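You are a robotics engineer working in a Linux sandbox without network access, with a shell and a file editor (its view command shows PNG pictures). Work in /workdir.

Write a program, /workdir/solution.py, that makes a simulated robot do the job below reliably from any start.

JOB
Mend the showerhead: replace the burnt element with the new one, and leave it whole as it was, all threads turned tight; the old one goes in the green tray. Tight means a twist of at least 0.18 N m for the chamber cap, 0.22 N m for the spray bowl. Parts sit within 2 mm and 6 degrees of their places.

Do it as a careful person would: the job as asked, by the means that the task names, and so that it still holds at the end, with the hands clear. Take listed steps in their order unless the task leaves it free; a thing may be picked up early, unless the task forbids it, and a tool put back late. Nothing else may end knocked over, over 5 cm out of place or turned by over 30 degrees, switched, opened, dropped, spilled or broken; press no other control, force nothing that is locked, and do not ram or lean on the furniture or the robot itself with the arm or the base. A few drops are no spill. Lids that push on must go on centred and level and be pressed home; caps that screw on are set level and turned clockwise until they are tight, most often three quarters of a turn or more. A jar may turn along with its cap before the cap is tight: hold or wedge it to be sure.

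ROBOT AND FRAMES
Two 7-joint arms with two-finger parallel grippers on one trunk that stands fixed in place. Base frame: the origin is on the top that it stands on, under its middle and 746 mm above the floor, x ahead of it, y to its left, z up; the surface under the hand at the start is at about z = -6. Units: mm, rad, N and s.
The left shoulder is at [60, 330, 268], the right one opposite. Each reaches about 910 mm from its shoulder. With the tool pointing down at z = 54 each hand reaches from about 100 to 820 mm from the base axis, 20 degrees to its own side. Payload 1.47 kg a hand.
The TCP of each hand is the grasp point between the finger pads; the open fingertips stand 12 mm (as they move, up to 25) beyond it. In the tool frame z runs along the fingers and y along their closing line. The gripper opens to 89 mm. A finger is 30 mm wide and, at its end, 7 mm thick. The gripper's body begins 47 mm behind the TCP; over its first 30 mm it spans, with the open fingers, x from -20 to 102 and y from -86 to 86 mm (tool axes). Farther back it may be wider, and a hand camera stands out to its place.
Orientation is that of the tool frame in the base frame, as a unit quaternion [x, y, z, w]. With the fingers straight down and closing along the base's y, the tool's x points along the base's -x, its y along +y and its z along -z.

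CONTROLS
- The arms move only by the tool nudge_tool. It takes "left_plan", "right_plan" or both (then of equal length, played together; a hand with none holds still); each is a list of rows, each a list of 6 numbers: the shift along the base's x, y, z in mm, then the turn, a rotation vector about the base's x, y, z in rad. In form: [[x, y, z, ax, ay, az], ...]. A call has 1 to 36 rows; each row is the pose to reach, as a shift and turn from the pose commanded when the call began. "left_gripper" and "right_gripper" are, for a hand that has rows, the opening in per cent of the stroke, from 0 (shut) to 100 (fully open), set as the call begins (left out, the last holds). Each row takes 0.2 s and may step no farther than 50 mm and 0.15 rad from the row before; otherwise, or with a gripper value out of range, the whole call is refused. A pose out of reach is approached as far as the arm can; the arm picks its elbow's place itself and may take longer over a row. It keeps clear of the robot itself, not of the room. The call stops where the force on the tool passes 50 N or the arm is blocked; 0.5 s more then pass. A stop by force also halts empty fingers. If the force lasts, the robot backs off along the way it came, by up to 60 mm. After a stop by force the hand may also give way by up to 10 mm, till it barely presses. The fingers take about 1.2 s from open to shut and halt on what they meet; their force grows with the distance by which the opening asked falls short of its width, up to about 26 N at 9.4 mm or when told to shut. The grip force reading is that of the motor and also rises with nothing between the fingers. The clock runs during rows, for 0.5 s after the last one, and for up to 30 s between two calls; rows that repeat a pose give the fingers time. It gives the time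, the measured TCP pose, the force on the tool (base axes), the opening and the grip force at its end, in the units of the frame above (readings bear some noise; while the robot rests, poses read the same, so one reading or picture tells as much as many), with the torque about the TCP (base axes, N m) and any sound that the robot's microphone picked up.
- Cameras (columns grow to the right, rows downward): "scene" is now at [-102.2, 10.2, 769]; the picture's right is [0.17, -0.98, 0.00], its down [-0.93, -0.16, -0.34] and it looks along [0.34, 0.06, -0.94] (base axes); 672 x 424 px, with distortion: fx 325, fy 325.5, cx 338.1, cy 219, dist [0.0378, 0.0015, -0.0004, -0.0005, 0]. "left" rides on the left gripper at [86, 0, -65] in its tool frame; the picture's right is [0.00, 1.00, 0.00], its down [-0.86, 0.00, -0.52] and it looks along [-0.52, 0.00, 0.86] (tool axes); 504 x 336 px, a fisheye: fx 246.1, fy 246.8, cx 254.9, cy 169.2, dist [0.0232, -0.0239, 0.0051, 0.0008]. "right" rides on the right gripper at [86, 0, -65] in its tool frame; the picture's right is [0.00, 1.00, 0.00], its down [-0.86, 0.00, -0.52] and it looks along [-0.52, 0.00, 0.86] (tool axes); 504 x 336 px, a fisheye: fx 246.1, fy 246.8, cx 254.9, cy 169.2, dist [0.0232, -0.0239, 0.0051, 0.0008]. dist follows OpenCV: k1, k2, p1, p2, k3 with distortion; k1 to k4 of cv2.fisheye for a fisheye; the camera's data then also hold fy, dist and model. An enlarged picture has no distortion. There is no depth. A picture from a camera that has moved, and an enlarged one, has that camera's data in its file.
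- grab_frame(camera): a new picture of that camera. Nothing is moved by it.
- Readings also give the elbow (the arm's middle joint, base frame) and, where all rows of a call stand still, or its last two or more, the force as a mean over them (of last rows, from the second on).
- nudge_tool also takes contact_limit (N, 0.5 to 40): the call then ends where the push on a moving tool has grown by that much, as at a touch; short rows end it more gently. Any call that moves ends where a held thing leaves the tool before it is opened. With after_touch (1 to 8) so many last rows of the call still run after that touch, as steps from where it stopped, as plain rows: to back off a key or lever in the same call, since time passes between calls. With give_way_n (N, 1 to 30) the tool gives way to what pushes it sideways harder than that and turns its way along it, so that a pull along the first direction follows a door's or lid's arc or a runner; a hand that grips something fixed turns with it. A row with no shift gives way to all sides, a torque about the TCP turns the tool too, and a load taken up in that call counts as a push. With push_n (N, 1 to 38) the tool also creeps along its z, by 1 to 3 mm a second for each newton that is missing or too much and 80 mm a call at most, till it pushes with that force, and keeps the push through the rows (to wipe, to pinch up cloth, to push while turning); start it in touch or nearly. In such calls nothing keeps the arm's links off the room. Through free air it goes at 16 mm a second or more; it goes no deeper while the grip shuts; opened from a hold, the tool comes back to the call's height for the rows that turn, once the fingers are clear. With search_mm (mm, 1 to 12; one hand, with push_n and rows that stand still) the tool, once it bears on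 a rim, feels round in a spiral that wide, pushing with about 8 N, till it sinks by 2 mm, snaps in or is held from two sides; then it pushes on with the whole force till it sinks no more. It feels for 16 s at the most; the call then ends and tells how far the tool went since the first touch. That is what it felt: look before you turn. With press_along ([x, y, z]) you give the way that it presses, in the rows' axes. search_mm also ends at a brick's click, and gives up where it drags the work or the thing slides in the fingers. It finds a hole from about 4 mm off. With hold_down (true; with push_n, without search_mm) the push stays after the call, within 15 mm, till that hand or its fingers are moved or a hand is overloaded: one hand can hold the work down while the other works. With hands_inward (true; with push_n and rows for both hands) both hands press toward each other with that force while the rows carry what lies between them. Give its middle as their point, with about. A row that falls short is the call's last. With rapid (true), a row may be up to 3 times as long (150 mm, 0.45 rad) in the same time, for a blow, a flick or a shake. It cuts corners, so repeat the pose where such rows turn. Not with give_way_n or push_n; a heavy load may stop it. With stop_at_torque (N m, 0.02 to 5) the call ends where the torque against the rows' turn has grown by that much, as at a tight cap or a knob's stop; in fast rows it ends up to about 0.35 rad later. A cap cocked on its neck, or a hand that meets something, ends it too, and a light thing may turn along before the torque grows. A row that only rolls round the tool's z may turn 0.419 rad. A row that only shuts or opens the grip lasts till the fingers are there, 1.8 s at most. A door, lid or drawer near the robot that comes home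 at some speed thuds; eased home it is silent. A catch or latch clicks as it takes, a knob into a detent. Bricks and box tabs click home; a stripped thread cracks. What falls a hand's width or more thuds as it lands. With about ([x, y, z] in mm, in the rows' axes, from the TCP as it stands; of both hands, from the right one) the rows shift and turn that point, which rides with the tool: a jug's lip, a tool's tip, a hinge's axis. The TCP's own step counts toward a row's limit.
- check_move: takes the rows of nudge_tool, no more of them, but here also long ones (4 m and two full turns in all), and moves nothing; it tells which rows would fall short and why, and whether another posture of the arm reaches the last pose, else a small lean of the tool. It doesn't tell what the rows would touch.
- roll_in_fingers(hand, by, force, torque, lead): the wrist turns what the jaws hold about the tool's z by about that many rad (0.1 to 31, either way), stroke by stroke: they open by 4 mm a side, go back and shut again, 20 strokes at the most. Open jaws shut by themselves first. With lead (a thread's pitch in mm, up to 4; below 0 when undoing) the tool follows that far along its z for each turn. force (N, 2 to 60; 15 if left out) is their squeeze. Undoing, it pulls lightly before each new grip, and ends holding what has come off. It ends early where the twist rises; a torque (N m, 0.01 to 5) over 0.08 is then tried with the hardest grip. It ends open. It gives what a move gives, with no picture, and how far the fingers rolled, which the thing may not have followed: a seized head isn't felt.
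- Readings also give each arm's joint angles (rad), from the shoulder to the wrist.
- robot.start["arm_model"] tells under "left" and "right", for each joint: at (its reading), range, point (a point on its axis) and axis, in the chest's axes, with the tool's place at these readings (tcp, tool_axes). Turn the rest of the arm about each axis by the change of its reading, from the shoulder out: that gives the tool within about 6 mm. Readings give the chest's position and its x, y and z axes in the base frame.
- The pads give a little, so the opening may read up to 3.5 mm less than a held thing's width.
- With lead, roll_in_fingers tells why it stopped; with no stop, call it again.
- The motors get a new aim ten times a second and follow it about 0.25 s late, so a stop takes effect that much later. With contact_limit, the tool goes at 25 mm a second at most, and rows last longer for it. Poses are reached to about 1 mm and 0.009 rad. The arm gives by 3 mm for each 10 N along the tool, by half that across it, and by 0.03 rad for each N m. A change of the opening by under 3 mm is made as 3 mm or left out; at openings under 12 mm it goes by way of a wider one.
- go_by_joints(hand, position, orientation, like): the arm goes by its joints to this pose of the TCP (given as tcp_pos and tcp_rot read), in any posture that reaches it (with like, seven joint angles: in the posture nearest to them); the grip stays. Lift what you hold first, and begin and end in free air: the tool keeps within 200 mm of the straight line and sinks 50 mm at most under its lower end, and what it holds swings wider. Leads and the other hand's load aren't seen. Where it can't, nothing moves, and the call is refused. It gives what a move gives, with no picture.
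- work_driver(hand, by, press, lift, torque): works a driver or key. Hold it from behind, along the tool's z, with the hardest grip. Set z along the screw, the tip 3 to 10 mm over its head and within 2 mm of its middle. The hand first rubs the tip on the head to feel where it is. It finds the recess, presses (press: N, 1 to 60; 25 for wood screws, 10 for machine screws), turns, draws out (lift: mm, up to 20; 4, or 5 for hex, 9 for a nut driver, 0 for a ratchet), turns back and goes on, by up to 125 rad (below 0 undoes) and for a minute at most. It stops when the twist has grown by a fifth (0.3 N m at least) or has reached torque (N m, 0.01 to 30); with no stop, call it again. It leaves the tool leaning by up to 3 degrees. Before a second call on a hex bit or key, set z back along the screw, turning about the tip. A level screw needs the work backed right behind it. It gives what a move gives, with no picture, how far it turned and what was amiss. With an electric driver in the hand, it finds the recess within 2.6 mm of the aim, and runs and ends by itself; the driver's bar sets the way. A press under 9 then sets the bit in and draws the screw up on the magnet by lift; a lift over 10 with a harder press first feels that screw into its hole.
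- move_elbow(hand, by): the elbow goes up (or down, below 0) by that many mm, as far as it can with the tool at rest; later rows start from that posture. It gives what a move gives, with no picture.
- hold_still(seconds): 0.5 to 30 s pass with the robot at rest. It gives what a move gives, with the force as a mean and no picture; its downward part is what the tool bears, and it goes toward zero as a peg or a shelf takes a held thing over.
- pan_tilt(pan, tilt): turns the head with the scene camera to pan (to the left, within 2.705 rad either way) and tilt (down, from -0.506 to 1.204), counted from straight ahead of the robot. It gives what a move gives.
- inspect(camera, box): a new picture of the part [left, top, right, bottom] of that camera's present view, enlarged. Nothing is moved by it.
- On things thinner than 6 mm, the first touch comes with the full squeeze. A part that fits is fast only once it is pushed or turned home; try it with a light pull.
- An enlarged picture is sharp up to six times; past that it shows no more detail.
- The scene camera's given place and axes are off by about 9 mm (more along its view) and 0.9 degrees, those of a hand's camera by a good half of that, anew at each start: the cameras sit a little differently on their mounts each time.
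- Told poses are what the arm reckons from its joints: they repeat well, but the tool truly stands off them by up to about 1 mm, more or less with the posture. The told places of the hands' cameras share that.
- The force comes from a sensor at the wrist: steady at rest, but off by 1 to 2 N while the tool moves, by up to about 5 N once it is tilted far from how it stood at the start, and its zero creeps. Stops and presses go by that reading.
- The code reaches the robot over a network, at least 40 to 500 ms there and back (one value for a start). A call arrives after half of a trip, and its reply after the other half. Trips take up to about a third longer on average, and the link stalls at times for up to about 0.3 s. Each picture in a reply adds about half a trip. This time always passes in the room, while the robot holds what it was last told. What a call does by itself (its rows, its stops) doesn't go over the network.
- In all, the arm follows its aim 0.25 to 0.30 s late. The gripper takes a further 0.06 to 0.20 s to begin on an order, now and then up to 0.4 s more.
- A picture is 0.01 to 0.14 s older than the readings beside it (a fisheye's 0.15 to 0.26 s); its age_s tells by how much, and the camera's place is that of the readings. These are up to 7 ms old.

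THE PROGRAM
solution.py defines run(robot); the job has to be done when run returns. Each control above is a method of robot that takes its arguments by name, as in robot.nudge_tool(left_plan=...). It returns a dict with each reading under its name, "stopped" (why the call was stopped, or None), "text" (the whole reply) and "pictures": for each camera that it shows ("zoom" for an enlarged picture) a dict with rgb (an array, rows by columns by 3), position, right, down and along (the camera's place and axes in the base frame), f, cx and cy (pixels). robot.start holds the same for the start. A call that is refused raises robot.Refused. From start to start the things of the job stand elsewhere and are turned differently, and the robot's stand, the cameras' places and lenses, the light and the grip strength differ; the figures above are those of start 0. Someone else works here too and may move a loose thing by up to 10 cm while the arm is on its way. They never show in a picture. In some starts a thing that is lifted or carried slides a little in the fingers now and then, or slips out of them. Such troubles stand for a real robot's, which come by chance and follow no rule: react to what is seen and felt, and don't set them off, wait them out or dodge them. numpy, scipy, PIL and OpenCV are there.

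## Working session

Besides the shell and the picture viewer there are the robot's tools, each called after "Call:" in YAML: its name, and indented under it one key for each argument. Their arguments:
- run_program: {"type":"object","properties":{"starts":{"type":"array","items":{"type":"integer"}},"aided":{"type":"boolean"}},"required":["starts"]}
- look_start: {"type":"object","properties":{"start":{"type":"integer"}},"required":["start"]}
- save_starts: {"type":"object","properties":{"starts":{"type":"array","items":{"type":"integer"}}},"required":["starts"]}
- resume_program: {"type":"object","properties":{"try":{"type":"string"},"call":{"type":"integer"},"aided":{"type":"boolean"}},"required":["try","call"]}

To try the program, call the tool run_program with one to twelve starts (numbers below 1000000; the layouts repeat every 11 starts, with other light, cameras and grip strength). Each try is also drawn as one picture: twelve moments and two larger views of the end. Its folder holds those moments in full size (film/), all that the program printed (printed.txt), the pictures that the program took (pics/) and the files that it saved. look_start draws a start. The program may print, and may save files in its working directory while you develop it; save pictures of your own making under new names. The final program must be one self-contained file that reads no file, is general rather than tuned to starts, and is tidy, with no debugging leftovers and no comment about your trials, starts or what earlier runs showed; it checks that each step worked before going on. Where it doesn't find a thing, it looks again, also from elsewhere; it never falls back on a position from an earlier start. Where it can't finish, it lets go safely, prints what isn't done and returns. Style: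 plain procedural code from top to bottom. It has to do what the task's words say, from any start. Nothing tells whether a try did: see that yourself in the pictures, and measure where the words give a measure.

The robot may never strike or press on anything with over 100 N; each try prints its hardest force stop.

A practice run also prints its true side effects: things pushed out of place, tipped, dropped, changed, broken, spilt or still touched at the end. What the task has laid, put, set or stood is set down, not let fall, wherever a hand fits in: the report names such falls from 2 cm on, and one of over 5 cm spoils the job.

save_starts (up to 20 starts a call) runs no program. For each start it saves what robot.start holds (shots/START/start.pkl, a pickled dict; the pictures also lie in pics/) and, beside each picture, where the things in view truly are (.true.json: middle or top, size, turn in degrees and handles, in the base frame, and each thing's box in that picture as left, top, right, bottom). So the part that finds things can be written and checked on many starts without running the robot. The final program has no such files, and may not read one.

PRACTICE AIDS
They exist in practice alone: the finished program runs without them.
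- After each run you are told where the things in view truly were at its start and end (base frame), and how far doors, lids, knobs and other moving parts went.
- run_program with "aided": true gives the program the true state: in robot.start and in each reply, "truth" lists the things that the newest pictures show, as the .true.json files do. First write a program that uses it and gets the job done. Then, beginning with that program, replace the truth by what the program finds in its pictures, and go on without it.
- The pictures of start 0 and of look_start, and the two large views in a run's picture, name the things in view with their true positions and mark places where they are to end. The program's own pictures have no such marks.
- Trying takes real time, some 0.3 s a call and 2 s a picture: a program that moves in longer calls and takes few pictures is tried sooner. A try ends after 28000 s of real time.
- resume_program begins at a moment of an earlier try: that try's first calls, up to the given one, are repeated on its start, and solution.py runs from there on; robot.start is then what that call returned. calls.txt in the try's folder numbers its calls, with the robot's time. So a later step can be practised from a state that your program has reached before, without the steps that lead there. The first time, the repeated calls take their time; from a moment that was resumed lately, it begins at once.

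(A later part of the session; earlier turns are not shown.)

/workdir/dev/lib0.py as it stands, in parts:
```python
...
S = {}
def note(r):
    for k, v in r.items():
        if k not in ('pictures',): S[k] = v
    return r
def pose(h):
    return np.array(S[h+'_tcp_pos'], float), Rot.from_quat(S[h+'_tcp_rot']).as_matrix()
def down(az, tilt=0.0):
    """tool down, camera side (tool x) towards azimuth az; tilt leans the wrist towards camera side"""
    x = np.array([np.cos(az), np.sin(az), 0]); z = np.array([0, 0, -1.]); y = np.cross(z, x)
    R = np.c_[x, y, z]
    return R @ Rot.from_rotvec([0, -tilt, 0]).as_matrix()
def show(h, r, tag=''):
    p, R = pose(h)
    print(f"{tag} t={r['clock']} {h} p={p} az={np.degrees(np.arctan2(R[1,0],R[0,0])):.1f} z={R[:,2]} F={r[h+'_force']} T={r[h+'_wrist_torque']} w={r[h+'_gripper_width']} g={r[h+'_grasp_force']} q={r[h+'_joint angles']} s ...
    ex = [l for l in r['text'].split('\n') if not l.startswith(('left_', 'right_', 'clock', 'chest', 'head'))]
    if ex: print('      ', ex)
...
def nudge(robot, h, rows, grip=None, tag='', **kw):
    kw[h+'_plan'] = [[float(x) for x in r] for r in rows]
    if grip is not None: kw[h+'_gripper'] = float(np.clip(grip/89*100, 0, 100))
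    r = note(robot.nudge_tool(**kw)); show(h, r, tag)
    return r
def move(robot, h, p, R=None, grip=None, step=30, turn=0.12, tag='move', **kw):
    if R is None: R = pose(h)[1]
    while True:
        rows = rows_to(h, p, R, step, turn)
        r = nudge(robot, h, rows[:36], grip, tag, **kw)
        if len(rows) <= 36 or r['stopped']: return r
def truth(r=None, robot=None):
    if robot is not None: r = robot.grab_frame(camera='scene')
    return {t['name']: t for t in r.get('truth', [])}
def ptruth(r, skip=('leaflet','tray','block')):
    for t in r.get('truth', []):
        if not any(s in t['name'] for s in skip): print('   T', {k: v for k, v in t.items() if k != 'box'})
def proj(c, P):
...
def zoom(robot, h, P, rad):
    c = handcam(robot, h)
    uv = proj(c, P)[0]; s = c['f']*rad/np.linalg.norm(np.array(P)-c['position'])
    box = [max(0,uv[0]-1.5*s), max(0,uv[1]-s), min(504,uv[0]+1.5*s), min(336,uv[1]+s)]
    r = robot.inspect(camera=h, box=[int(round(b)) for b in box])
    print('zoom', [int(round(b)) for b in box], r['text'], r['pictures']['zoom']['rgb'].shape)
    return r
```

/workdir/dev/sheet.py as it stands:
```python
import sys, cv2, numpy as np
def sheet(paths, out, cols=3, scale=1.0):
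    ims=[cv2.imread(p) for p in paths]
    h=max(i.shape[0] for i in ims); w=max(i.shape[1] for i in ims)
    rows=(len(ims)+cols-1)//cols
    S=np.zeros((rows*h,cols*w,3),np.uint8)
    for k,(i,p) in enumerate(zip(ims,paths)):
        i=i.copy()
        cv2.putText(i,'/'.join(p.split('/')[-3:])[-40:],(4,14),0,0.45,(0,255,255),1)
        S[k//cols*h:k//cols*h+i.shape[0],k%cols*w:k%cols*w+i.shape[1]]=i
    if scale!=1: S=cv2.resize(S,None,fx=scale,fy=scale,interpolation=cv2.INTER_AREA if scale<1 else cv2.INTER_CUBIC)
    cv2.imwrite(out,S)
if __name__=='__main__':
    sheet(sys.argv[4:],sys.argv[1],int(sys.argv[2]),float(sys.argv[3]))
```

```bash
cd /workdir; grep -v "   T " runs/004_start0/printed.txt | cut -c1-330; ls runs/004_start0/pics | grep png | tr '\n' ' '
```

```text
move t=2.5 right p=[175.8  53.4 247.4] az=168.1 z=[ 0.004 -0.004 -1.   ] F=[-0.4, -0.6, -0.1] T=[0.08, -0.04, 0.01] w=88.7 g=0.0 q=[0.817, -0.265, 0.424, 2.234, 0.113, 1.155, -1.752] stop=None
       ["right joints allow a turn about the tool's z of: [5.411, -1.396]"]
dict_keys([])
move t=3.6 right p=[176.1  52.5 189. ] az=167.7 z=[-0.006  0.003 -1.   ] F=[-0.3, -0.1, -0.4] T=[0.01, -0.05, 0.0] w=88.7 g=0.1 q=[0.817, -0.206, 0.44, 2.358, 0.112, 0.972, -1.742] stop=None
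       ["right joints allow a turn about the tool's z of: [5.411, -1.396]"]
zoom [110, 74, 401, 269] 1.44 times; it has an f, cx and cy of its own (504, 504, 3)
move t=8.0 right p=[266.6 -70.8 199.1] az=-89.7 z=[-0.006  0.299 -0.954] F=[-0.2, 0.0, -0.1] T=[0.01, -0.02, -0.01] w=88.7 g=0.2 q=[2.072, -1.414, -1.042, 2.656, -1.049, 1.363, -3.061] stop=None
       ["right joints allow a turn about the tool's z of: [6.283, 0.0]"]
move t=9.5 right p=[278.7 -30.7 128.9] az=-91.0 z=[ 0.006  0.564 -0.826] F=[-0.1, -0.5, -0.2] T=[0.08, -0.02, 0.0] w=88.7 g=0.0 q=[2.007, -1.864, -1.477, 2.787, -1.63, 1.281, -3.063] stop=None
       ['right hand out of reach, approached as far as the arm can: row 4 (row 4: joint 7 at its end (1 is at the shoulder); short by 26.0 mm and 0.105 rad)', "right joints allow a turn about the tool's z of: [6.109, 0.0]"]
zoom [187, 120, 309, 201] 4.00 times; it has an f, cx and cy of its own (504, 504, 3)
move t=11.2 right p=[267.6 -71.3 200.9] az=-90.1 z=[ 0.007  0.298 -0.955] F=[-0.2, 0.4, -0.5] T=[-0.01, -0.02, 0.0] w=88.7 g=0.0 q=[2.196, -1.609, -1.026, 2.641, -1.161, 1.56, -2.967] stop=None
       ["right joints allow a turn about the tool's z of: [6.283, -0.175]"]
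move t=14.9 right p=[175.7  53.6 187.4] az=167.8 z=[-0.004  0.004 -1.   ] F=[-0.4, -0.3, -0.1] T=[0.05, -0.06, 0.0] w=39.7 g=0.1 q=[2.759, -0.838, -1.255, 2.297, -0.822, 1.29, -1.0] stop=None
       ["right joints allow a turn about the tool's z of: [4.538, -2.269]"]
move t=18.0 right p=[175.7  53.3 136.5] az=167.9 z=[-0.002  0.004 -1.   ] F=[-0.6, -0.3, 0.9] T=[0.0, -0.01, -0.01] w=39.7 g=0.0 q=[2.806, -0.827, -1.393, 2.365, -0.906, 1.162, -0.974] stop=stopped in row 3 (right hand): the force on the tool changed by as much as was asked; the commanded pose now lies on the row's line, as far 
       ["right joints allow a turn about the tool's z of: [4.538, -2.269]", "stopped in row 3 (right hand): the force on the tool changed by as much as was asked; the commanded pose now lies on the row's line, as far along as the tool got"]
 t=19.0 right p=[175.9  52.6 141.3] az=167.9 z=[-0.003  0.006 -1.   ] F=[-0.1, 0.2, -0.5] T=[-0.03, -0.01, 0.0] w=39.7 g=0.1 q=[2.794, -0.829, -1.375, 2.363, -0.897, 1.173, -0.977] stop=None
       ["right joints allow a turn about the tool's z of: [4.538, -2.269]"]
 t=20.5 right p=[175.9  52.6 141.1] az=168.4 z=[-0.003  0.006 -1.   ] F=[0.2, -1.0, -0.6] T=[0.04, 0.02, 0.01] w=11.9 g=26.1 q=[2.794, -0.831, -1.375, 2.365, -0.899, 1.173, -0.986] stop=None
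       ["right joints allow a turn about the tool's z of: [4.538, -2.269]"]
 t=21.9 right p=[176.4  52.8 141.1] az=171.9 z=[-0.003  0.008 -1.   ] F=[0.0, -0.4, -0.1] T=[0.03, -0.09, -0.02] w=11.9 g=26.0 q=[2.796, -0.841, -1.377, 2.363, -0.908, 1.18, -1.04] stop=None
       ["right joints allow a turn about the tool's z of: [4.712, -2.269]"]
 t=23.2 right p=[176.5  52.9 141.1] az=174.8 z=[-0.004  0.008 -1.   ] F=[0.1, -0.5, -0.2] T=[0.07, 0.0, -0.02] w=11.9 g=26.2 q=[2.8, -0.85, -1.377, 2.361, -0.913, 1.187, -1.087] stop=None
       ["right joints allow a turn about the tool's z of: [4.712, -2.094]"]
 t=24.6 right p=[176.   52.8 141.1] az=178.5 z=[-0.006  0.008 -1.   ] F=[0.6, 0.0, -0.2] T=[0.02, 0.05, -0.04] w=11.9 g=25.7 q=[2.803, -0.86, -1.375, 2.36, -0.92, 1.196, -1.147] stop=None
       ["right joints allow a turn about the tool's z of: [4.712, -2.094]"]
 t=25.9 right p=[175.4  53.  141.1] az=-178.2 z=[-0.006  0.006 -1.   ] F=[-0.8, -0.4, -0.3] T=[-0.01, -0.02, 0.01] w=11.9 g=25.9 q=[2.806, -0.871, -1.375, 2.36, -0.927, 1.203, -1.197] stop=None
       ["right joints allow a turn about the tool's z of: [4.887, -2.094]"]
right hand would fall short: row 1, 2 (row 1: joint 1, 7 at its end (1 is at the shoulder); short by 1.0 mm and 0.89 rad; another posture of the arm reaches the last pose)
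{'stopped': None, 'text': 'left hand would fall short: row 1, 2 (row 1: the arm would meet the other arm; short by 12.0 mm and 0.0 rad; another posture of the arm reaches the last pose)', 'left hand would fall short': 'row 1, 2 (row 1: the arm would meet the other arm; short by 12.0 mm and 0.0 rad; another posture of the arm rea
000_left.png 000_right.png 000_scene.png 003_zoom.png 007_zoom.png 
```

View /workdir/runs/004_start0/film.png

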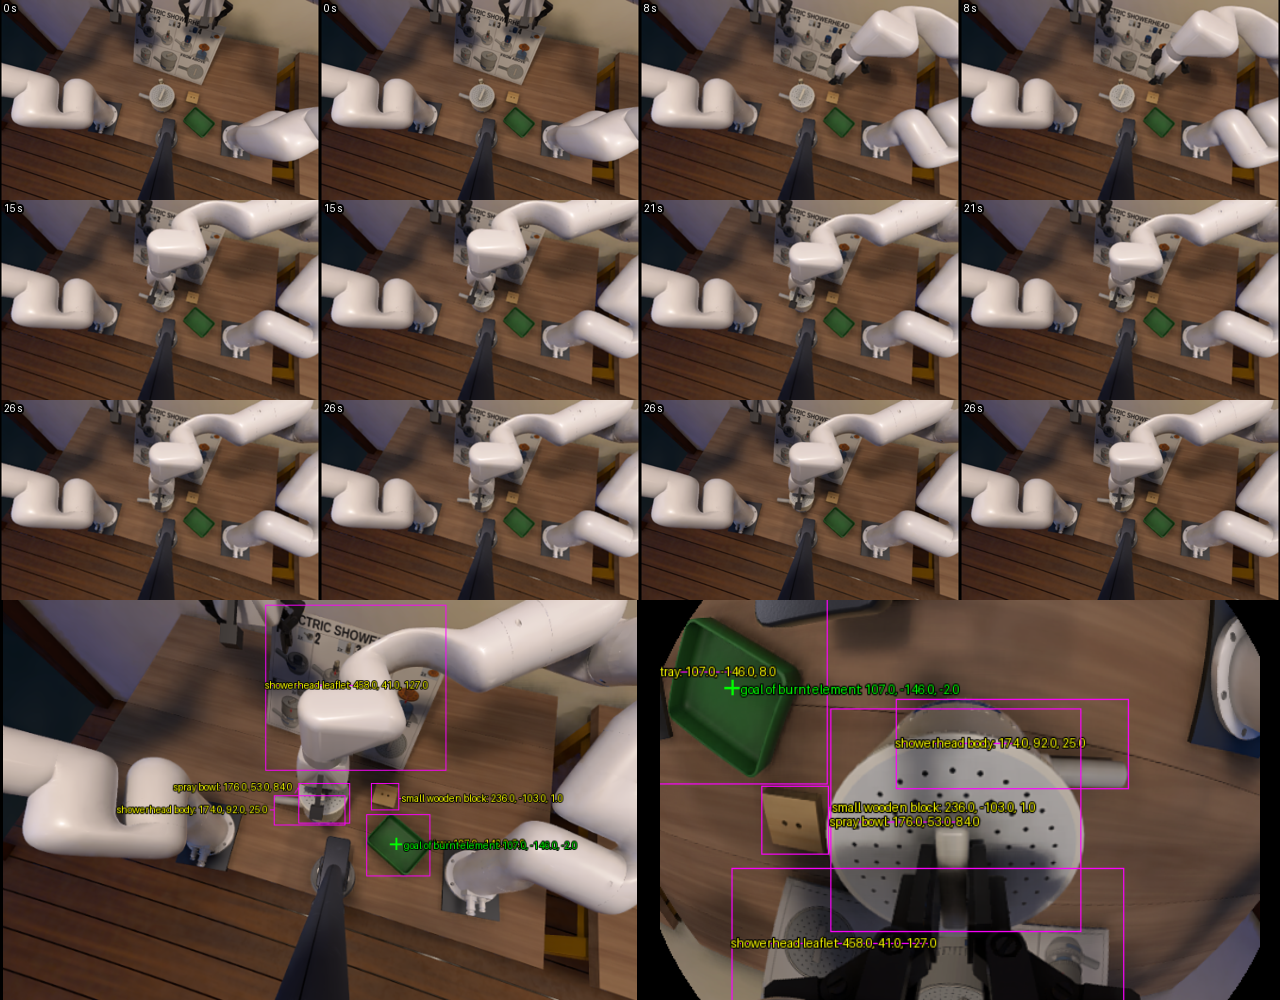

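```bash
cd /workdir && python3 dev/sheet.py pics/a.png 2 1.4 runs/004_start0/pics/00[37]_zoom.png; cat runs/004_start0/pics/00[37]_zoom.json
```

```text
{"position": [91.7, 70.5, 253.0], "right": [0.2128, 0.9771, 0.0027], "down": [0.838, -0.184, 0.5138], "along": [0.5026, -0.1071, -0.8579], "f": 353.9, "cx": 250.5, "cy": 247.4, "age_s": 0.211}{"position": [277.6, -138.4, 133.2], "right": [-0.9999, 0.0142, 0.0033], "down": [0.0089, 0.4159, 0.9093], "along": [0.0116, 0.9093, -0.416], "f": 983.5, "cx": 281.5, "cy": 288.2, "age_s": 0.213}
```

View /workdir/pics/a.png

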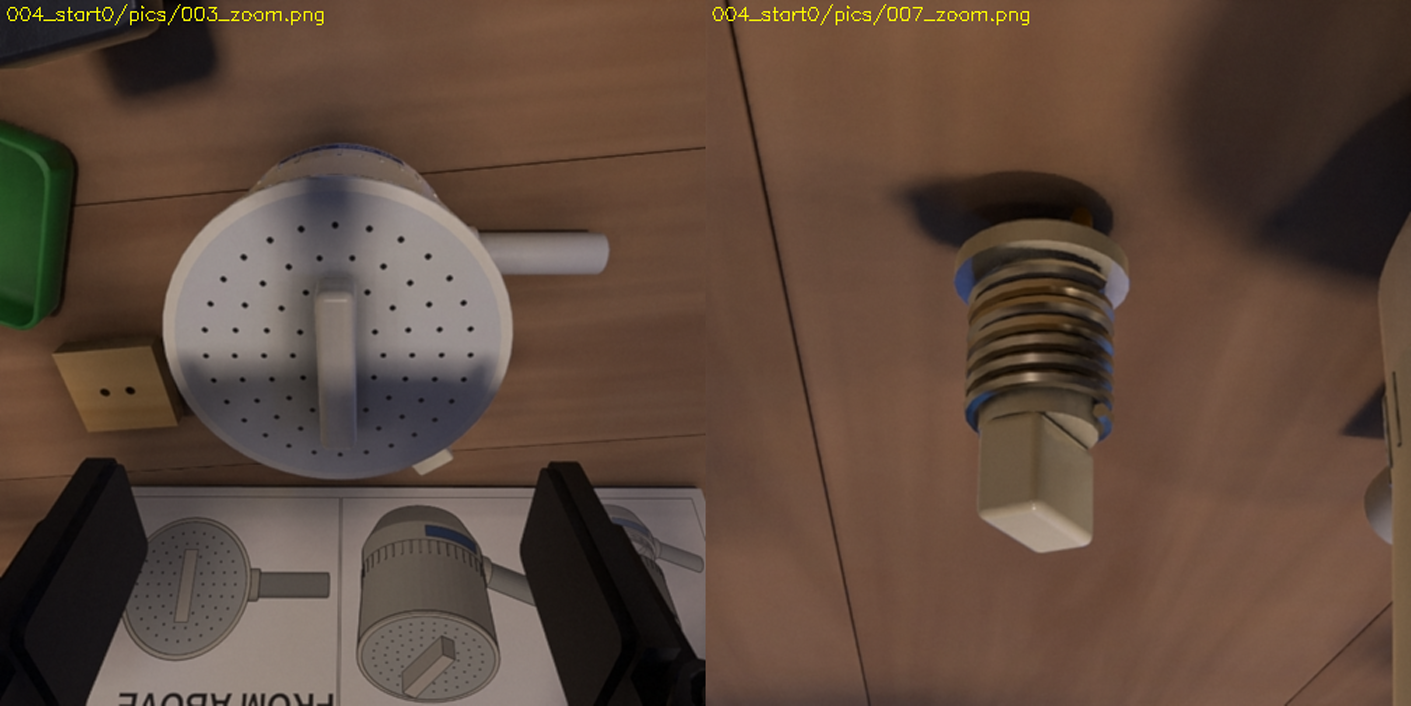

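```bash
cd /workdir && cat > dev/kin0.py <<'E'
def rotm(axis, ang):
    return Rot.from_rotvec(np.asarray(axis, float)*np.asarray(ang, float)[..., None]).as_matrix()
def zero_model(m):
    pts=np.array(m['point'],float); ax=np.array(m['axis'],float); ax/=np.linalg.norm(ax,axis=1)[:,None]
    tcp=np.array(m['tcp'],float); R=np.array(m['tool_axes'],float).T
    for j in range(7):
        Q=rotm(ax[j],-m['at'][j])
        pts[j+1:]=(pts[j+1:]-pts[j])@Q.T+pts[j]; ax[j+1:]=ax[j+1:]@Q.T; tcp=Q@(tcp-pts[j])+pts[j]; R=Q@R
    return pts,ax,tcp,R
E
cat dev/lib0.py dev/kin0.py > dev/tmp.py; cat >> dev/tmp.py <<'E'
for s in (0,5):
  d=pickle.load(open(f'shots/{s}/start.pkl','rb'))
  for h in ('left','right'):
    p,a,t,R=zero_model(d['arm_model'][h]); print(h); print(np.c_[p,a].round(2)); print(t); print(R)
E
python3 dev/tmp.py
```

```text
left
[[ 60.   330.     0.     0.     0.    -1.  ]
 [ 60.   330.     0.    -0.     1.     0.  ]
 [ 60.04 330.02 293.06  -0.     0.    -1.  ]
 [112.57 330.06 293.06  -0.     1.    -0.  ]
 [ 35.19 330.03 635.53  -0.    -0.    -1.  ]
 [ 35.19 330.03 635.53  -0.     1.    -0.  ]
 [-40.81 330.01 732.47  -0.    -0.    -1.  ]]
[-40.705 330.005 882.269]
[[-1.  0.  0.]
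 [-0. -1.  0.]
 [ 0.  0.  1.]]
right
[[  60.   -330.      0.      0.      0.      1.  ]
 [  60.   -330.      0.      0.      1.      0.  ]
 [  60.09 -329.99  293.04    0.     -0.      1.  ]
 [ 112.49 -329.99  293.06   -0.      1.      0.  ]
 [  34.98 -330.03  635.61    0.      0.      1.  ]
 [  34.98 -330.03  635.61    0.      1.      0.  ]
 [ -40.95 -330.01  732.65    0.     -0.      1.  ]]
[ -40.849 -330.072  882.455]
[[-1. -0.  0.]
 [ 0. -1. -0.]
 [ 0. -0.  1.]]
left
[[ 60.   330.     0.     0.     0.    -1.  ]
 [ 60.   330.     0.    -0.     1.     0.  ]
 [ 60.07 329.98 293.04  -0.    -0.    -1.  ]
 [112.48 329.98 293.04  -0.     1.    -0.  ]
 [ 34.97 329.98 635.6   -0.     0.    -1.  ]
 [ 34.97 329.98 635.6   -0.     1.    -0.  ]
 [-40.98 329.96 732.59  -0.    -0.    -1.  ]]
[-40.915 329.9   882.391]
[[-1.  0.  0.]
 [-0. -1.  0.]
 [ 0.  0.  1.]]
right
[[  60.   -330.      0.      0.      0.      1.  ]
 [  60.   -330.      0.      0.      1.      0.  ]
 [  59.97 -330.04  293.07    0.     -0.      1.  ]
 [ 112.57 -330.01  293.08    0.      1.     -0.  ]
 [  35.18 -330.01  635.5     0.     -0.      1.  ]
 [  35.18 -330.01  635.5     0.      1.     -0.  ]
 [ -40.88 -329.98  732.46    0.      0.      1.  ]]
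[ -40.839 -329.938  882.261]
[[-1. -0.  0.]
 [ 0. -1.  0.]
 [ 0.  0.  1.]]
```

```bash
cd /workdir && cat > dev/kin0.py <<'E'
SHOULDER = {'left': np.array([60., 330, 268]), 'right': np.array([60., -330, 268])}
SIGN = {'left': np.array([-1., 1, -1, 1, -1, 1, -1]), 'right': np.ones(7)}
LO = np.array([-3.054, -2.024, -3.054, -0.052, -3.054, -1.658, -3.054]); HI = np.array([3.054, 2.059, 3.054, 3.159, 3.054, 3.106, 3.054])
UPPER = np.array([52.5, 0, 293]); FORE = np.array([-77.5, 0, 342.5])
def rz(a):
    a = np.asarray(a, float); c, s, o = np.cos(a), np.sin(a), np.zeros_like(a)
    return np.stack([c, -s, o, s, c, o, o, o, o+1], -1).reshape(a.shape+(3, 3))
def ry(a):
    a = np.asarray(a, float); c, s, o = np.cos(a), np.sin(a), np.zeros_like(a)
    return np.stack([c, o, s, o, o+1, o, -s, o, c], -1).reshape(a.shape+(3, 3))
def wrap(a): return (a+np.pi) % (2*np.pi)-np.pi
def ik(h, p, R, n=72):
    q7 = np.linspace(-3.0, 3.0, n)
    R6 = R @ rz(np.pi-q7)
    d = p - 246.8*R[:, 2] + 76*R6[:, :, 0] - SHOULDER[h]
    with np.errstate(invalid='ignore'):
        q4 = 0.3998+np.arccos(((d*d).sum(1)-UPPER@UPPER-FORE@FORE)/(2*np.linalg.norm(UPPER)*np.linalg.norm(FORE)))
        d4 = ry(-q4)@UPPER+FORE; d6 = np.einsum('nji,nj->ni', R6, d)
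        out = []
        for s in (1, -1):
            q6 = wrap(-np.arctan2(d6[:, 0], d6[:, 2])+s*np.arccos(d4[:, 2]/np.hypot(d6[:, 0], d6[:, 2])))
            d5 = np.einsum('nij,nj->ni', ry(q6), d6)
            q5 = wrap(np.arctan2(0, d4[:, 0])-np.arctan2(d5[:, 1], d5[:, 0]))
            R3 = R6@ry(-q6)@rz(-q5)@ry(-q4)
            for t in (1, -1):
                q2 = t*np.arccos(np.clip(R3[:, 2, 2], -1, 1))
                q1 = np.arctan2(t*R3[:, 1, 2], t*R3[:, 0, 2]); q3 = np.arctan2(t*R3[:, 2, 1], -t*R3[:, 2, 0])
                out.append(np.c_[q1, q2, q3, q4, q5, q6, q7])
        q = np.vstack(out)*SIGN[h]
        return q[((q > LO) & (q < HI)).all(1)]
def fk(h, q):
    q = np.atleast_2d(q)*SIGN[h]
    R1 = rz(q[:, 0]); R2 = R1@ry(q[:, 1]); R3 = R2@rz(q[:, 2]); E = SHOULDER[h]+R3@UPPER
    R4 = R3@ry(q[:, 3]); W = E+R4@FORE; R5 = R4@rz(q[:, 4]); R6 = R5@ry(q[:, 5])
    P = W+R6@[-76, 0, 246.8]; R = R6@rz(q[:, 6]+np.pi)
    return dict(R2=R2, R3=R3, E=E, R4=R4, W=W, R5=R5, R6=R6, P=P, R=R)
def comfort(q):
    return np.minimum(np.minimum(q-LO, HI-q), 0.6).min(-1) - 0.25*np.abs(q[..., 4])-0.1*np.abs(q[...,2])
def best_q(h,p,R):
    q=ik(h,np.asarray(p,float),R,240)
    return q[np.argmax(comfort(q))] if len(q) else None
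def hold_R(u, out, side, flip=1):
    """u: unit vector along the pipe, away from the bowl"""
    up = np.array([0, 0, 1.]); n = np.cross(up, u)
    a = np.cos(side)*up+np.sin(side)*n
    z = -(np.cos(out)*a+np.sin(out)*u); x = flip*(np.cos(out)*u-np.sin(out)*a)
    return np.c_[x, np.cross(z, x), z]
def joints(robot,h,p,R,like=None,tag='joints'):
    if like is None: like=best_q(h,p,R)
    r=note(robot.go_by_joints(hand=h,position=[float(x) for x in p],orientation=[float(x) for x in Rot.from_matrix(R).as_quat()],like=[float(x) for x in like]))
    print('like',like); show(h,r,tag); return r
E
cat dev/lib0.py dev/kin0.py > dev/tmp.py; cat >> dev/tmp.py <<'E'
d=pickle.load(open('shots/0/start.pkl','rb')); note(d)
for h in ('left','right'):
    f=fk(h,d[h+'_joint angles']); print(f['P'],d[h+'_tcp_pos'],f['R'][0].ravel())
    q=ik(h,*pose(h)); f=fk(h,q); print(len(q),np.abs(f['P']-pose(h)[0]).max(),np.abs(f['R']-pose(h)[1]).max(), best_q(h,*pose(h)))
L=[(176,53,78),(162,130,93),(129,94,78),(126,96,91),(194,249,43),(174,164,92),(195,118,120),(189,111,128),(106,140,92),(121,-211,89),(147,-93,-90)]
for i,(x,y,a) in enumerate(L):
    u=np.array([np.cos(np.radians(a)),np.sin(np.radians(a)),0]); g=np.array([x,y,30])+110*u
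    print('layout',i)
    for h in ('left','right'):
        q=ik(h,np.array([x,y,90.]),down(np.pi)); 
        print(' ',h,'work',comfort(q).max().round(2) if len(q) else None)
        for out in (0,25,50):
            print('    out',out,[ (round(float(comfort(q).max()),2) if len(q) else None) for side in (-50,-25,0,25,50) for q in [ik(h,g,hold_R(u,np.radians(out),np.radians(side)))]])
E
python3 dev/tmp.py
```

```text
[[339.485 194.902 358.679]] [339.5, 195.0, 359.2] [-1.    -0.001 -0.001 -0.001  1.     0.002  0.001  0.002 -1.   ]
122 0.008611087493477498 8.828002716962833e-16 [ 1.004 -0.62  -0.379  2.17  -0.216  1.558 -2.448]
[[387.63  -54.474 338.165]] [387.5, -54.5, 337.8] [-1.    -0.001  0.001 -0.001  1.    -0.001 -0.001 -0.001 -1.   ]
73 0.00812909318722177 9.054459827513284e-16 [ 0.659 -0.173  0.036  1.912  0.006  1.402 -2.448]
layout 0
  left work 0.33
    out 0 [0.52, 0.25, 0.03, -0.4, -0.31]
    out 25 [0.42, 0.07, -0.34, -0.69, -0.63]
    out 50 [0.31, 0.05, -0.19, -0.31, -0.26]
  right work 0.44
    out 0 [0.5, 0.52, 0.59, 0.52, 0.47]
    out 25 [0.53, 0.55, 0.59, 0.55, 0.52]
    out 50 [None, None, None, None, None]
layout 1
  left work 0.09
    out 0 [0.27, -0.01, -0.53, -0.61, -0.36]
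    out 25 [0.13, -0.26, -0.69, None, -0.5]
    out 50 [0.13, -0.16, -0.38, -0.44, -0.35]
  right work 0.58
    out 0 [0.51, 0.54, 0.6, 0.52, 0.47]
    out 25 [None, 0.56, 0.58, 0.53, 0.5]
    out 50 [None, None, None, None, None]
layout 2
  left work 0.15
    out 0 [0.38, 0.08, -0.46, -0.62, -0.37]
    out 25 [0.23, -0.09, -0.6, None, -0.55]
    out 50 [0.19, -0.09, -0.33, -0.43, -0.36]
  right work 0.6
    out 0 [0.5, 0.52, 0.6, 0.53, 0.5]
    out 25 [0.52, 0.55, 0.59, 0.56, 0.52]
    out 50 [None, None, None, None, None]
layout 3
  left work 0.14
    out 0 [0.19, -0.05, -0.51, -0.47, -0.22]
    out 25 [0.02, -0.34, -0.79, None, -0.43]
    out 50 [0.01, -0.34, -0.49, -0.55, -0.37]
  right work 0.59
    out 0 [0.5, 0.53, 0.59, 0.52, 0.43]
    out 25 [0.52, 0.56, 0.59, 0.54, 0.51]
    out 50 [None, None, None, None, None]
layout 4
  left work -0.37
    out 0 [0.51, 0.23, 0.0, -0.35, -0.27]
    out 25 [0.57, 0.49, 0.22, 0.05, 0.09]
    out 50 [0.58, 0.55, 0.5, 0.46, 0.48]
  right work 0.59
    out 0 [0.5, 0.54, 0.57, None, None]
    out 25 [None, None, None, None, None]
    out 50 [None, None, None, None, None]
layout 5
  left work 0.02
    out 0 [0.36, 0.03, -0.56, -0.84, -0.47]
    out 25 [0.25, -0.06, -0.59, None, -0.53]
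    out 50 [0.24, -0.03, -0.29, -0.34, -0.27]
  right work 0.59
    out 0 [0.5, 0.54, 0.6, 0.53, 0.49]
    out 25 [None, None, 0.57, 0.54, 0.5]
    out 50 [None, None, None, None, None]
layout 6
  left work 0.17
    out 0 [0.03, -0.29, -0.51, -0.32, -0.03]
    out 25 [-0.15, -0.5, None, -0.58, -0.25]
    out 50 [-0.21, -0.47, -0.63, -0.51, -0.35]
  right work 0.57
    out 0 [0.52, 0.55, 0.58, 0.52, 0.38]
    out 25 [None, 0.58, 0.56, 0.52, 0.44]
    out 50 [None, None, None, 0.51, 0.5]
layout 7
  left work 0.18
    out 0 [-0.1, -0.35, -0.5, -0.19, 0.13]
    out 25 [-0.3, -0.72, None, -0.42, -0.07]
    out 50 [-0.33, -0.56, -0.59, -0.43, -0.09]
  right work 0.57
    out 0 [0.53, 0.55, 0.59, 0.52, 0.39]
    out 25 [None, 0.59, 0.55, 0.51, 0.39]
    out 50 [None, None, 0.54, 0.51, 0.49]
layout 8
  left work 0.01
    out 0 [0.06, -0.41, -0.65, -0.58, -0.28]
    out 25 [0.0, -0.44, None, -0.7, -0.4]
    out 50 [0.02, -0.36, -0.46, -0.46, -0.28]
  right work 0.58
    out 0 [0.51, 0.53, 0.59, 0.52, 0.46]
    out 25 [None, 0.55, 0.57, 0.54, 0.51]
    out 50 [None, None, None, None, None]
layout 9
  left work 0.58
    out 0 [0.44, 0.45, 0.29, 0.36, 0.34]
    out 25 [0.43, 0.38, 0.31, 0.28, 0.25]
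    out 50 [0.34, 0.26, 0.28, 0.31, 0.17]
  right work -0.48
    out 0 [0.37, 0.12, 0.07, -0.03, 0.09]
    out 25 [0.52, 0.51, 0.3, 0.3, 0.43]
    out 50 [0.56, 0.58, 0.57, 0.53, 0.51]
layout 10
  left work 0.55
    out 0 [0.43, 0.53, 0.58, 0.52, 0.5]
    out 25 [0.51, 0.55, 0.59, 0.55, 0.53]
    out 50 [None, None, None, None, None]
  right work 0.18
    out 0 [-0.27, -0.48, -0.47, 0.02, 0.3]
    out 25 [-0.46, None, -0.68, -0.26, 0.12]
    out 50 [-0.37, -0.52, -0.43, -0.27, 0.07]
```

```bash
cd /workdir && sed -i "s/ex = \[l for l in r\['text'\].split('\\\\n') if not l.startswith(('left_', 'right_', 'clock', 'chest', 'head'))\]/ex = [l for l in r['text'].split('\\\\n') if not l.startswith(('left_', 'right_', 'clock', 'chest', 'head','stopped')) and 'joints allow' not in l]/" dev/lib0.py && grep -n "ex = " dev/lib0.py && cat > dev/e2.py <<'E'
def run(robot):
    note(robot.start); T = truth(robot.start)
    b = T['spray bowl']; c = np.array(b['centre']); top = b['foot_top_z'][1]; yaw = np.radians(b['yaw']); z0=T['showerhead body']['foot_top_z'][0]
    h='right'; g='left'
    az = yaw - np.pi/2
    u=-np.array([np.cos(yaw),np.sin(yaw),0])
    R=hold_R(u,np.radians(20),np.radians(-35)); P=np.r_[c[:2],z0+28]+108*u
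    joints(robot,g,P-130*R[:,2],R)
    robot.grab_frame(camera='scene')
    r=move(robot,g,P-60*R[:,2],R,grip=40)
    zoom(robot,g,P-40*u,80)
    r=move(robot,g,P-20*R[:,2],R,contact_limit=4)
    r=move(robot,g,P-12*R[:,2],R,grip=30,contact_limit=4)
    zoom(robot,g,P-20*u,50)
    r=nudge(robot,g,[[0]*6],grip=0); ptruth(r)
    zoom(robot,g,P-20*u,50)
    joints(robot,h,[c[0],c[1],top+90],down(az-np.pi/2))
    robot.grab_frame(camera=h)
    robot.grab_frame(camera='scene')
    r=move(robot, h, [c[0], c[1], top+60], down(az),grip=30)
    r=move(robot, h, [c[0], c[1], top+13], down(az),step=10)
    r=move(robot, h, [c[0], c[1], top+13], down(az),step=10)
    r=nudge(robot,h,[[0]*6],grip=0); ptruth(r)
    for i in range(8):
        r=nudge(robot,h,[[0,0,0,0,0,0.02*(k+1)] for k in range(2)]); ptruth(r,('leaflet','tray','block','new'))
    for i in range(4):
        r=nudge(robot,h,[[0,0,0,0,0,0.1*(k+1)] for k in range(2)]); ptruth(r,('leaflet','tray','block','new'))
E
cat dev/lib0.py dev/kin0.py dev/e2.py > solution.py
```

```text
19:    ex = [l for l in r['text'].split('\n') if not l.startswith(('left_', 'right_', 'clock', 'chest', 'head','stopped')) and 'joints allow' not in l]
```

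Call:
run_program:
  starts: [0]
  aided: true

```text
start 0: the program ran to its end; ended at 38 s after 28 calls; force stops 0; side effects: shower body is still touched; shower bowl is still touched; picture: runs/005_start0/film.png
truly, at the start (base frame, mm): showerhead body middle [184.0, 90.0, 25.0], turned -102.0 degrees; new element middle [287.0, 79.0, 25.0], turned -155.0 degrees; spray bowl middle [176.0, 53.0, 84.0], turned -102.0 degrees; green tray top [107.0, -146.0, -2.0], turned -124.0 degrees; showerhead leaflet middle [458.0, 41.0, 127.0], turned -102.0 degrees; small wooden block middle [236.0, -103.0, 1.0], turned -97.0 degrees; tray middle [107.0, -146.0, 8.0], turned -124.0 degrees
truly, at the end (base frame, mm): showerhead body middle [182.0, 91.0, 25.0], turned -100.0 degrees; new element middle [287.0, 79.0, 25.0], turned -155.0 degrees; spray bowl middle [175.0, 53.0, 85.0], turned -38.0 degrees; green tray top [107.0, -146.0, -2.0], turned -124.0 degrees; small wooden block middle [236.0, -103.0, 1.0], turned -97.0 degrees; tray middle [107.0, -146.0, 8.0], turned -124.0 degrees; showerhead leaflet middle [458.0, 41.0, 127.0], turned -102.0 degrees
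5.0, 53.0, 84.0], 'size': [118.0, 118.0, 89.0], 'yaw': -87.0, 'tilt': 0, 'foot_top_z': [39.0, 129.0]}
 t=33.5 right p=[176.1  52.5 141.5] az=-174.2 z=[ 0.    -0.002 -1.   ] F=[-0.7, -0.2, 0.0] T=[-0.03, -0.07, -0.21] w=11.9 g=25.7 q=[1.299, -0.106, -0.021, 2.428, -0.003, 0.824, -1.963] stop=None
   T {'name': 'showerhead body', 'centre': [182.0, 91.0, 25.0], 'size': [185.0, 108.0, 62.0], 'yaw': -100.0, 'tilt': 0, 'foot_top_z': [-6.0, 56.0]}
   T {'name': 'spray bowl', 'centre': [175.0, 53.0, 84.0], 'size': [118.0, 118.0, 89.0], 'yaw': -84.0, 'tilt': 0, 'foot_top_z': [39.0, 129.0]}
 t=34.7 right p=[175.9  52.6 141.6] az=-162.5 z=[ 0.    -0.002 -1.   ] F=[-1.3, 0.1, -0.2] T=[0.01, -0.1, -0.07] w=11.9 g=26.2 q=[1.306, -0.108, -0.028, 2.428, -0.005, 0.822, -2.166] stop=None
   T {'name': 'showerhead body', 'centre': [182.0, 91.0, 25.0], 'size': [185.0, 108.0, 62.0], 'yaw': -100.0, 'tilt': 0, 'foot_top_z': [-6.0, 56.0]}
   T {'name': 'spray bowl', 'centre': [175.0, 53.0, 84.0], 'size': [118.0, 118.0, 89.0], 'yaw': -73.0, 'tilt': 0, 'foot_top_z': [40.0, 129.0]}
 t=35.8 right p=[175.7  52.7 141.7] az=-150.9 z=[ 0.  0. -1.] F=[-0.5, 0.0, 0.0] T=[0.02, -0.02, -0.04] w=11.9 g=25.8 q=[1.311, -0.108, -0.033, 2.429, -0.007, 0.822, -2.367] stop=None
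   T {'name': 'showerhead body', 'centre': [182.0, 91.0, 25.0], 'size': [185.0, 108.0, 62.0], 'yaw': -100.0, 'tilt': 0, 'foot_top_z': [-6.0, 56.0]}
   T {'name': 'spray bowl', 'centre': [175.0, 53.0, 84.0], 'size': [118.0, 118.0, 89.0], 'yaw': -61.0, 'tilt': 0, 'foot_top_z': [40.0, 129.0]}
 t=36.9 right p=[175.6  53.1 141.6] az=-139.5 z=[ 0.  0. -1.] F=[-0.6, -1.1, 2.7] T=[-0.02, -0.02, -0.03] w=11.9 g=25.6 q=[1.318, -0.108, -0.04, 2.428, -0.007, 0.822, -2.564] stop=None
   T {'name': 'showerhead body', 'centre': [182.0, 91.0, 25.0], 'size': [185.0, 108.0, 62.0], 'yaw': -100.0, 'tilt': 0, 'foot_top_z': [-6.0, 56.0]}
   T {'name': 'spray bowl', 'centre': [175.0, 53.0, 84.0], 'size': [118.0, 118.0, 89.0], 'yaw': -50.0, 'tilt': 0, 'foot_top_z': [40.0, 129.0]}
 t=38.1 right p=[175.5  53.2 141.7] az=-128.0 z=[ 0.  0. -1.] F=[-0.8, -1.1, 2.6] T=[-0.01, -0.04, -0.05] w=11.9 g=26.2 q=[1.325, -0.108, -0.045, 2.428, -0.007, 0.822, -2.765] stop=None
   T {'name': 'showerhead body', 'centre': [182.0, 91.0, 25.0], 'size': [185.0, 108.0, 62.0], 'yaw': -100.0, 'tilt': 0, 'foot_top_z': [-6.0, 56.0]}
   T {'name': 'spray bowl', 'centre': [175.0, 53.0, 85.0], 'size': [118.0, 118.0, 89.0], 'yaw': -38.0, 'tilt': 0, 'foot_top_z': [40.0, 129.0]}
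```

```bash
cd /workdir && python3 - <<'E'
import re
s=open('dev/lib0.py').read()
s=s.replace("print('   T', {k: v for k, v in t.items() if k != 'box'})","print('   T', t['name'], t['centre'], t['size'], t['yaw'], t['tilt'], t['foot_top_z'])")
s=s.replace(" q={r[h+'_joint angles']} stop={r['stopped']}\""," q7={r[h+'_joint angles'][6]} stop={str(r['stopped'])[:110]}\"")
open('dev/lib0.py','w').write(s)
E
grep -v "   T " runs/005_start0/printed.txt | sed 's/q=\[.*\]//' | cut -c1-200 | head -24; python3 dev/sheet.py pics/a.png 3 1 $(ls runs/005_start0/pics/*.png | grep -v 000_)
```

```text
like [ 0.333 -0.077 -0.079  2.503  0.381  1.329  1.519]
joints t=5.2 left p=[275.6 187.7 122.1] az=89.8 z=[-0.598 -0.222 -0.77 ] F=[0.1, -0.1, 0.1] T=[0.04, 0.01, 0.01] w=88.7 g=0.1  stop=None
move t=6.8 left p=[235.  172.4  68.2] az=89.7 z=[-0.6   -0.221 -0.769] F=[-0.1, 0.0, 0.1] T=[0.03, -0.02, 0.01] w=39.7 g=0.0  stop=None
zoom [96, 110, 413, 322] 1.16 times; it has an f, cx and cy of its own (504, 504, 3)
move t=9.4 left p=[210.2 162.7  36.5] az=89.7 z=[-0.6   -0.221 -0.769] F=[-0.1, -0.2, 0.2] T=[0.06, -0.04, -0.01] w=39.7 g=0.1  stop=None
move t=10.5 left p=[205.9 161.8  31.6] az=89.7 z=[-0.6   -0.221 -0.769] F=[0.1, 0.2, 0.3] T=[0.01, -0.01, 0.01] w=29.6 g=0.0  stop=None
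zoom [118, 166, 392, 336] 1.36 times; it has an f, cx and cy of its own (504, 504, 3)
 t=12.1 left p=[206.1 161.7  31.4] az=90.0 z=[-0.596 -0.223 -0.771] F=[0.7, 0.2, 0.1] T=[0.11, -0.02, 0.07] w=21.2 g=26.1  stop=None
zoom [117, 166, 391, 336] 1.36 times; it has an f, cx and cy of its own (504, 504, 3)
like [ 1.26  -0.219  0.016  2.302  0.004  1.058 -0.088]
joints t=16.0 right p=[176.2  53.  217.7] az=78.1 z=[ 0.003  0.003 -1.   ] F=[0.2, -0.2, 0.0] T=[0.03, 0.02, 0.0] w=88.7 g=0.1  stop=None
move t=20.1 right p=[175.6  53.3 187.8] az=168.1 z=[ 0.  0. -1.] F=[-0.2, -0.5, -0.2] T=[0.08, -0.03, 0.0] w=29.9 g=0.0  stop=None
move t=21.9 right p=[176.5  52.7 141.4] az=167.9 z=[-0.    -0.002 -1.   ] F=[-0.1, -0.4, 0.0] T=[0.05, -0.02, 0.01] w=29.9 g=0.0  stop=None
move t=22.8 right p=[175.7  52.3 141.5] az=167.9 z=[ 0.002 -0.    -1.   ] F=[-0.1, -0.1, -0.1] T=[0.01, -0.01, 0.0] w=29.9 g=0.0  stop=None
 t=24.4 right p=[174.4  52.8 141.2] az=168.5 z=[-0.002 -0.002 -1.   ] F=[-2.9, -0.8, 0.6] T=[-0.02, 0.07, 0.27] w=11.9 g=26.3  stop=None
 t=25.5 right p=[175.3  52.6 141.3] az=169.8 z=[-0.002 -0.004 -1.   ] F=[-2.3, -1.3, 0.4] T=[0.03, -0.01, -0.24] w=11.9 g=25.8  stop=None
 t=26.6 right p=[176.2  52.4 141.3] az=171.7 z=[ 0.002 -0.002 -1.   ] F=[-0.4, -0.9, -0.3] T=[0.04, -0.03, -0.4] w=11.9 g=25.5  stop=None
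 t=27.8 right p=[176.2  52.6 141.4] az=174.2 z=[ 0.002 -0.004 -1.   ] F=[0.0, -1.1, 0.0] T=[0.05, 0.01, -0.39] w=11.9 g=25.7  stop=None
 t=28.9 right p=[175.8  52.4 141.4] az=176.2 z=[ 0.002 -0.002 -1.   ] F=[0.6, -0.6, -0.2] T=[0.02, 0.02, -0.4] w=11.9 g=26.0  stop=None
 t=30.1 right p=[176.1  52.6 141.4] az=178.9 z=[-0.    -0.004 -1.   ] F=[-0.1, -1.0, -0.3] T=[0.07, 0.03, -0.35] w=11.9 g=26.1  stop=None
 t=31.2 right p=[176.1  52.5 141.4] az=-179.1 z=[ 0.    -0.004 -1.   ] F=[-0.2, -0.4, -0.2] T=[0.01, 0.02, -0.32] w=11.9 g=26.0  stop=None
 t=32.4 right p=[176.1  52.5 141.4] az=-176.8 z=[ 0.    -0.002 -1.   ] F=[-0.9, -0.5, 0.3] T=[0.0, -0.1, -0.27] w=11.9 g=25.2  stop=None
 t=33.5 right p=[176.1  52.5 141.5] az=-174.2 z=[ 0.    -0.002 -1.   ] F=[-0.7, -0.2, 0.0] T=[-0.03, -0.07, -0.21] w=11.9 g=25.7  stop=None
 t=34.7 right p=[175.9  52.6 141.6] az=-162.5 z=[ 0.    -0.002 -1.   ] F=[-1.3, 0.1, -0.2] T=[0.01, -0.1, -0.07] w=11.9 g=26.2  stop=None
```

View /workdir/pics/a.png

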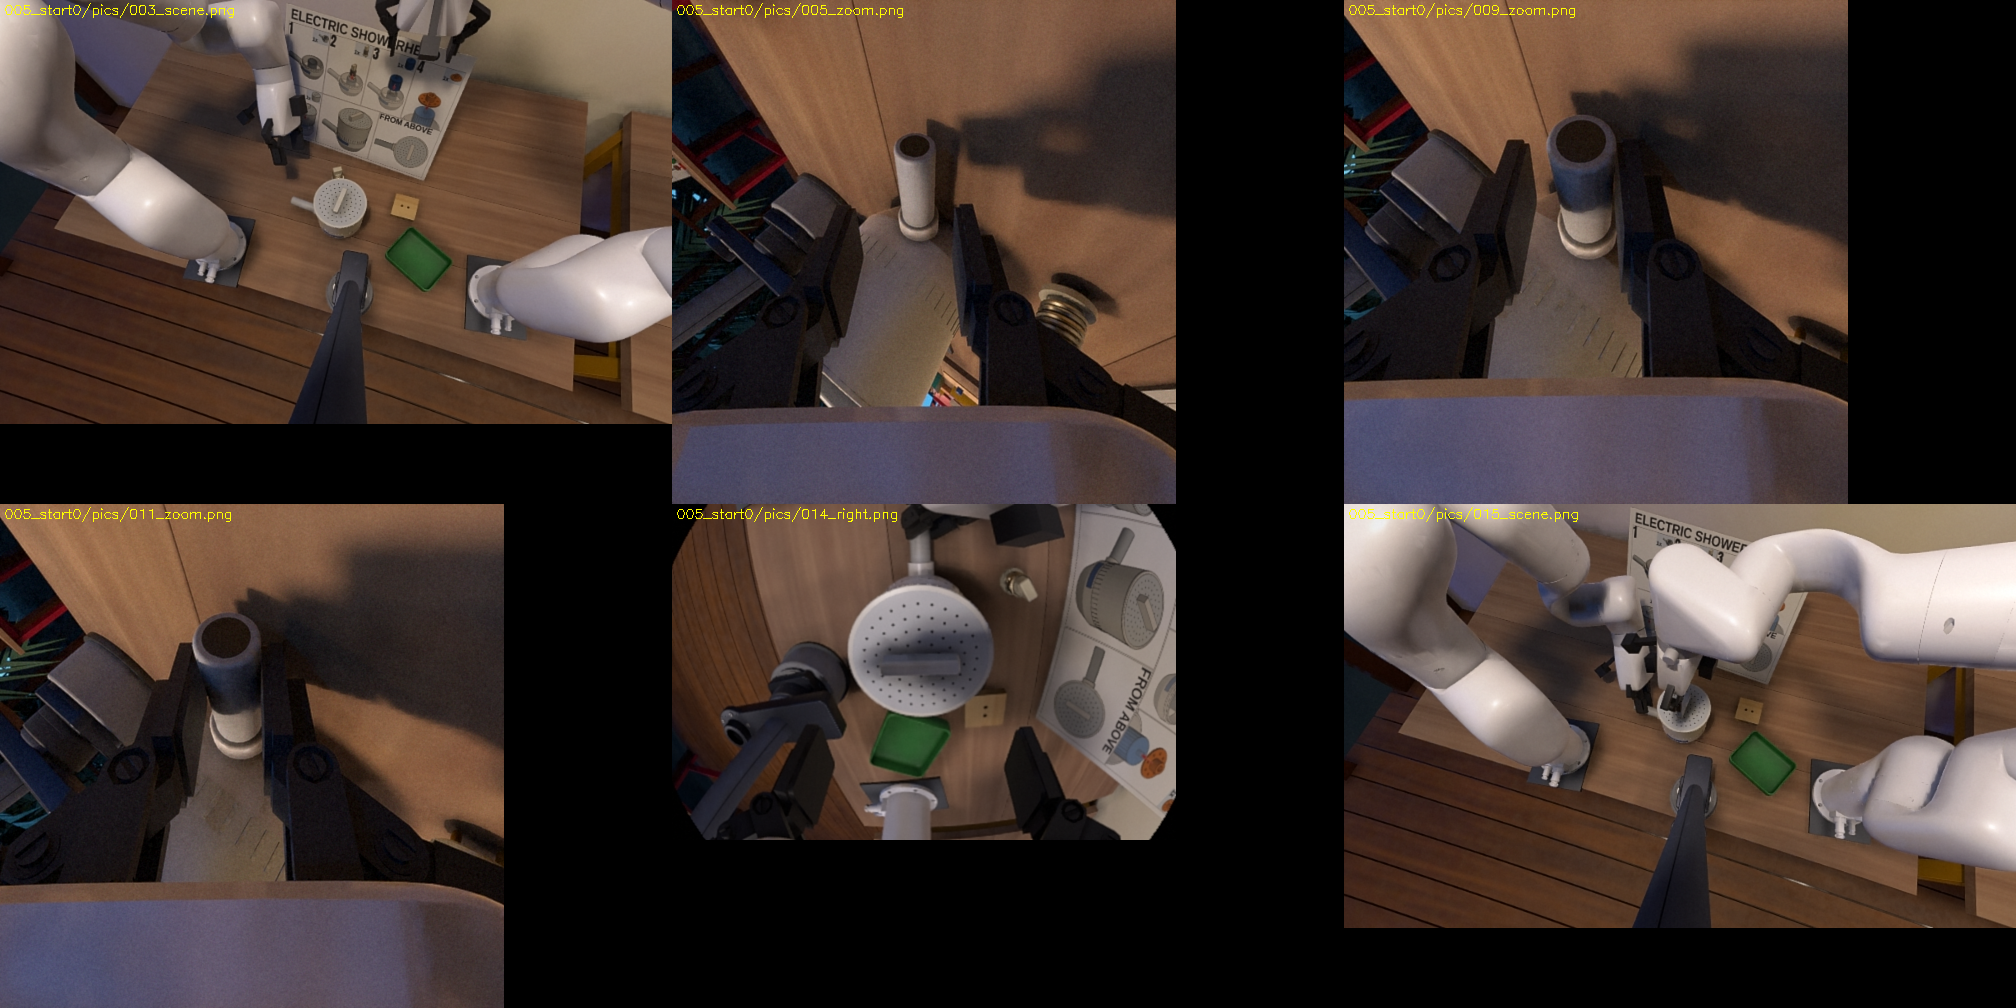

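```bash
cd /workdir && cat > dev/e3.py <<'E'
def run(robot):
    note(robot.start); h='right'
    sk=('leaflet','tray','block','new')
    off=False
    for s in range(5):
        nudge(robot,h,[[0]*6],grip=30)
        nudge(robot,h,[[0,0,25,0,0,0]]+[[0,0,25,0,0,-np.pi*(k+1)/8] for k in range(8)]+[[0,0,25,0,0,-np.pi],[0,0,10,0,0,-np.pi],[0,0,0,0,0,-np.pi]])
        nudge(robot,h,[[0]*6],grip=0)
        for i in range(6):
            f=S[h+'_force'][2]
            dz=np.clip((f+4)*0.3,-1,2)
            r=nudge(robot,h,[[0,0,(dz+0.33)*(k+1)/4,0,0,np.pi/24*(k+1)] for k in range(4)]+[[0,0,dz+0.33,0,0,np.pi/6]]*2); ptruth(r,sk+('body',))
            if pose(h)[0][2]>156: off=True;break
        if off: break
    r=nudge(robot,h,[[0,0,10*(k+1),0,0,0] for k in range(7)],contact_limit=8); ptruth(r,sk)
    robot.grab_frame(camera='left')
E
cat dev/lib0.py dev/kin0.py dev/e3.py > solution.py
```

```text
(no output)
```

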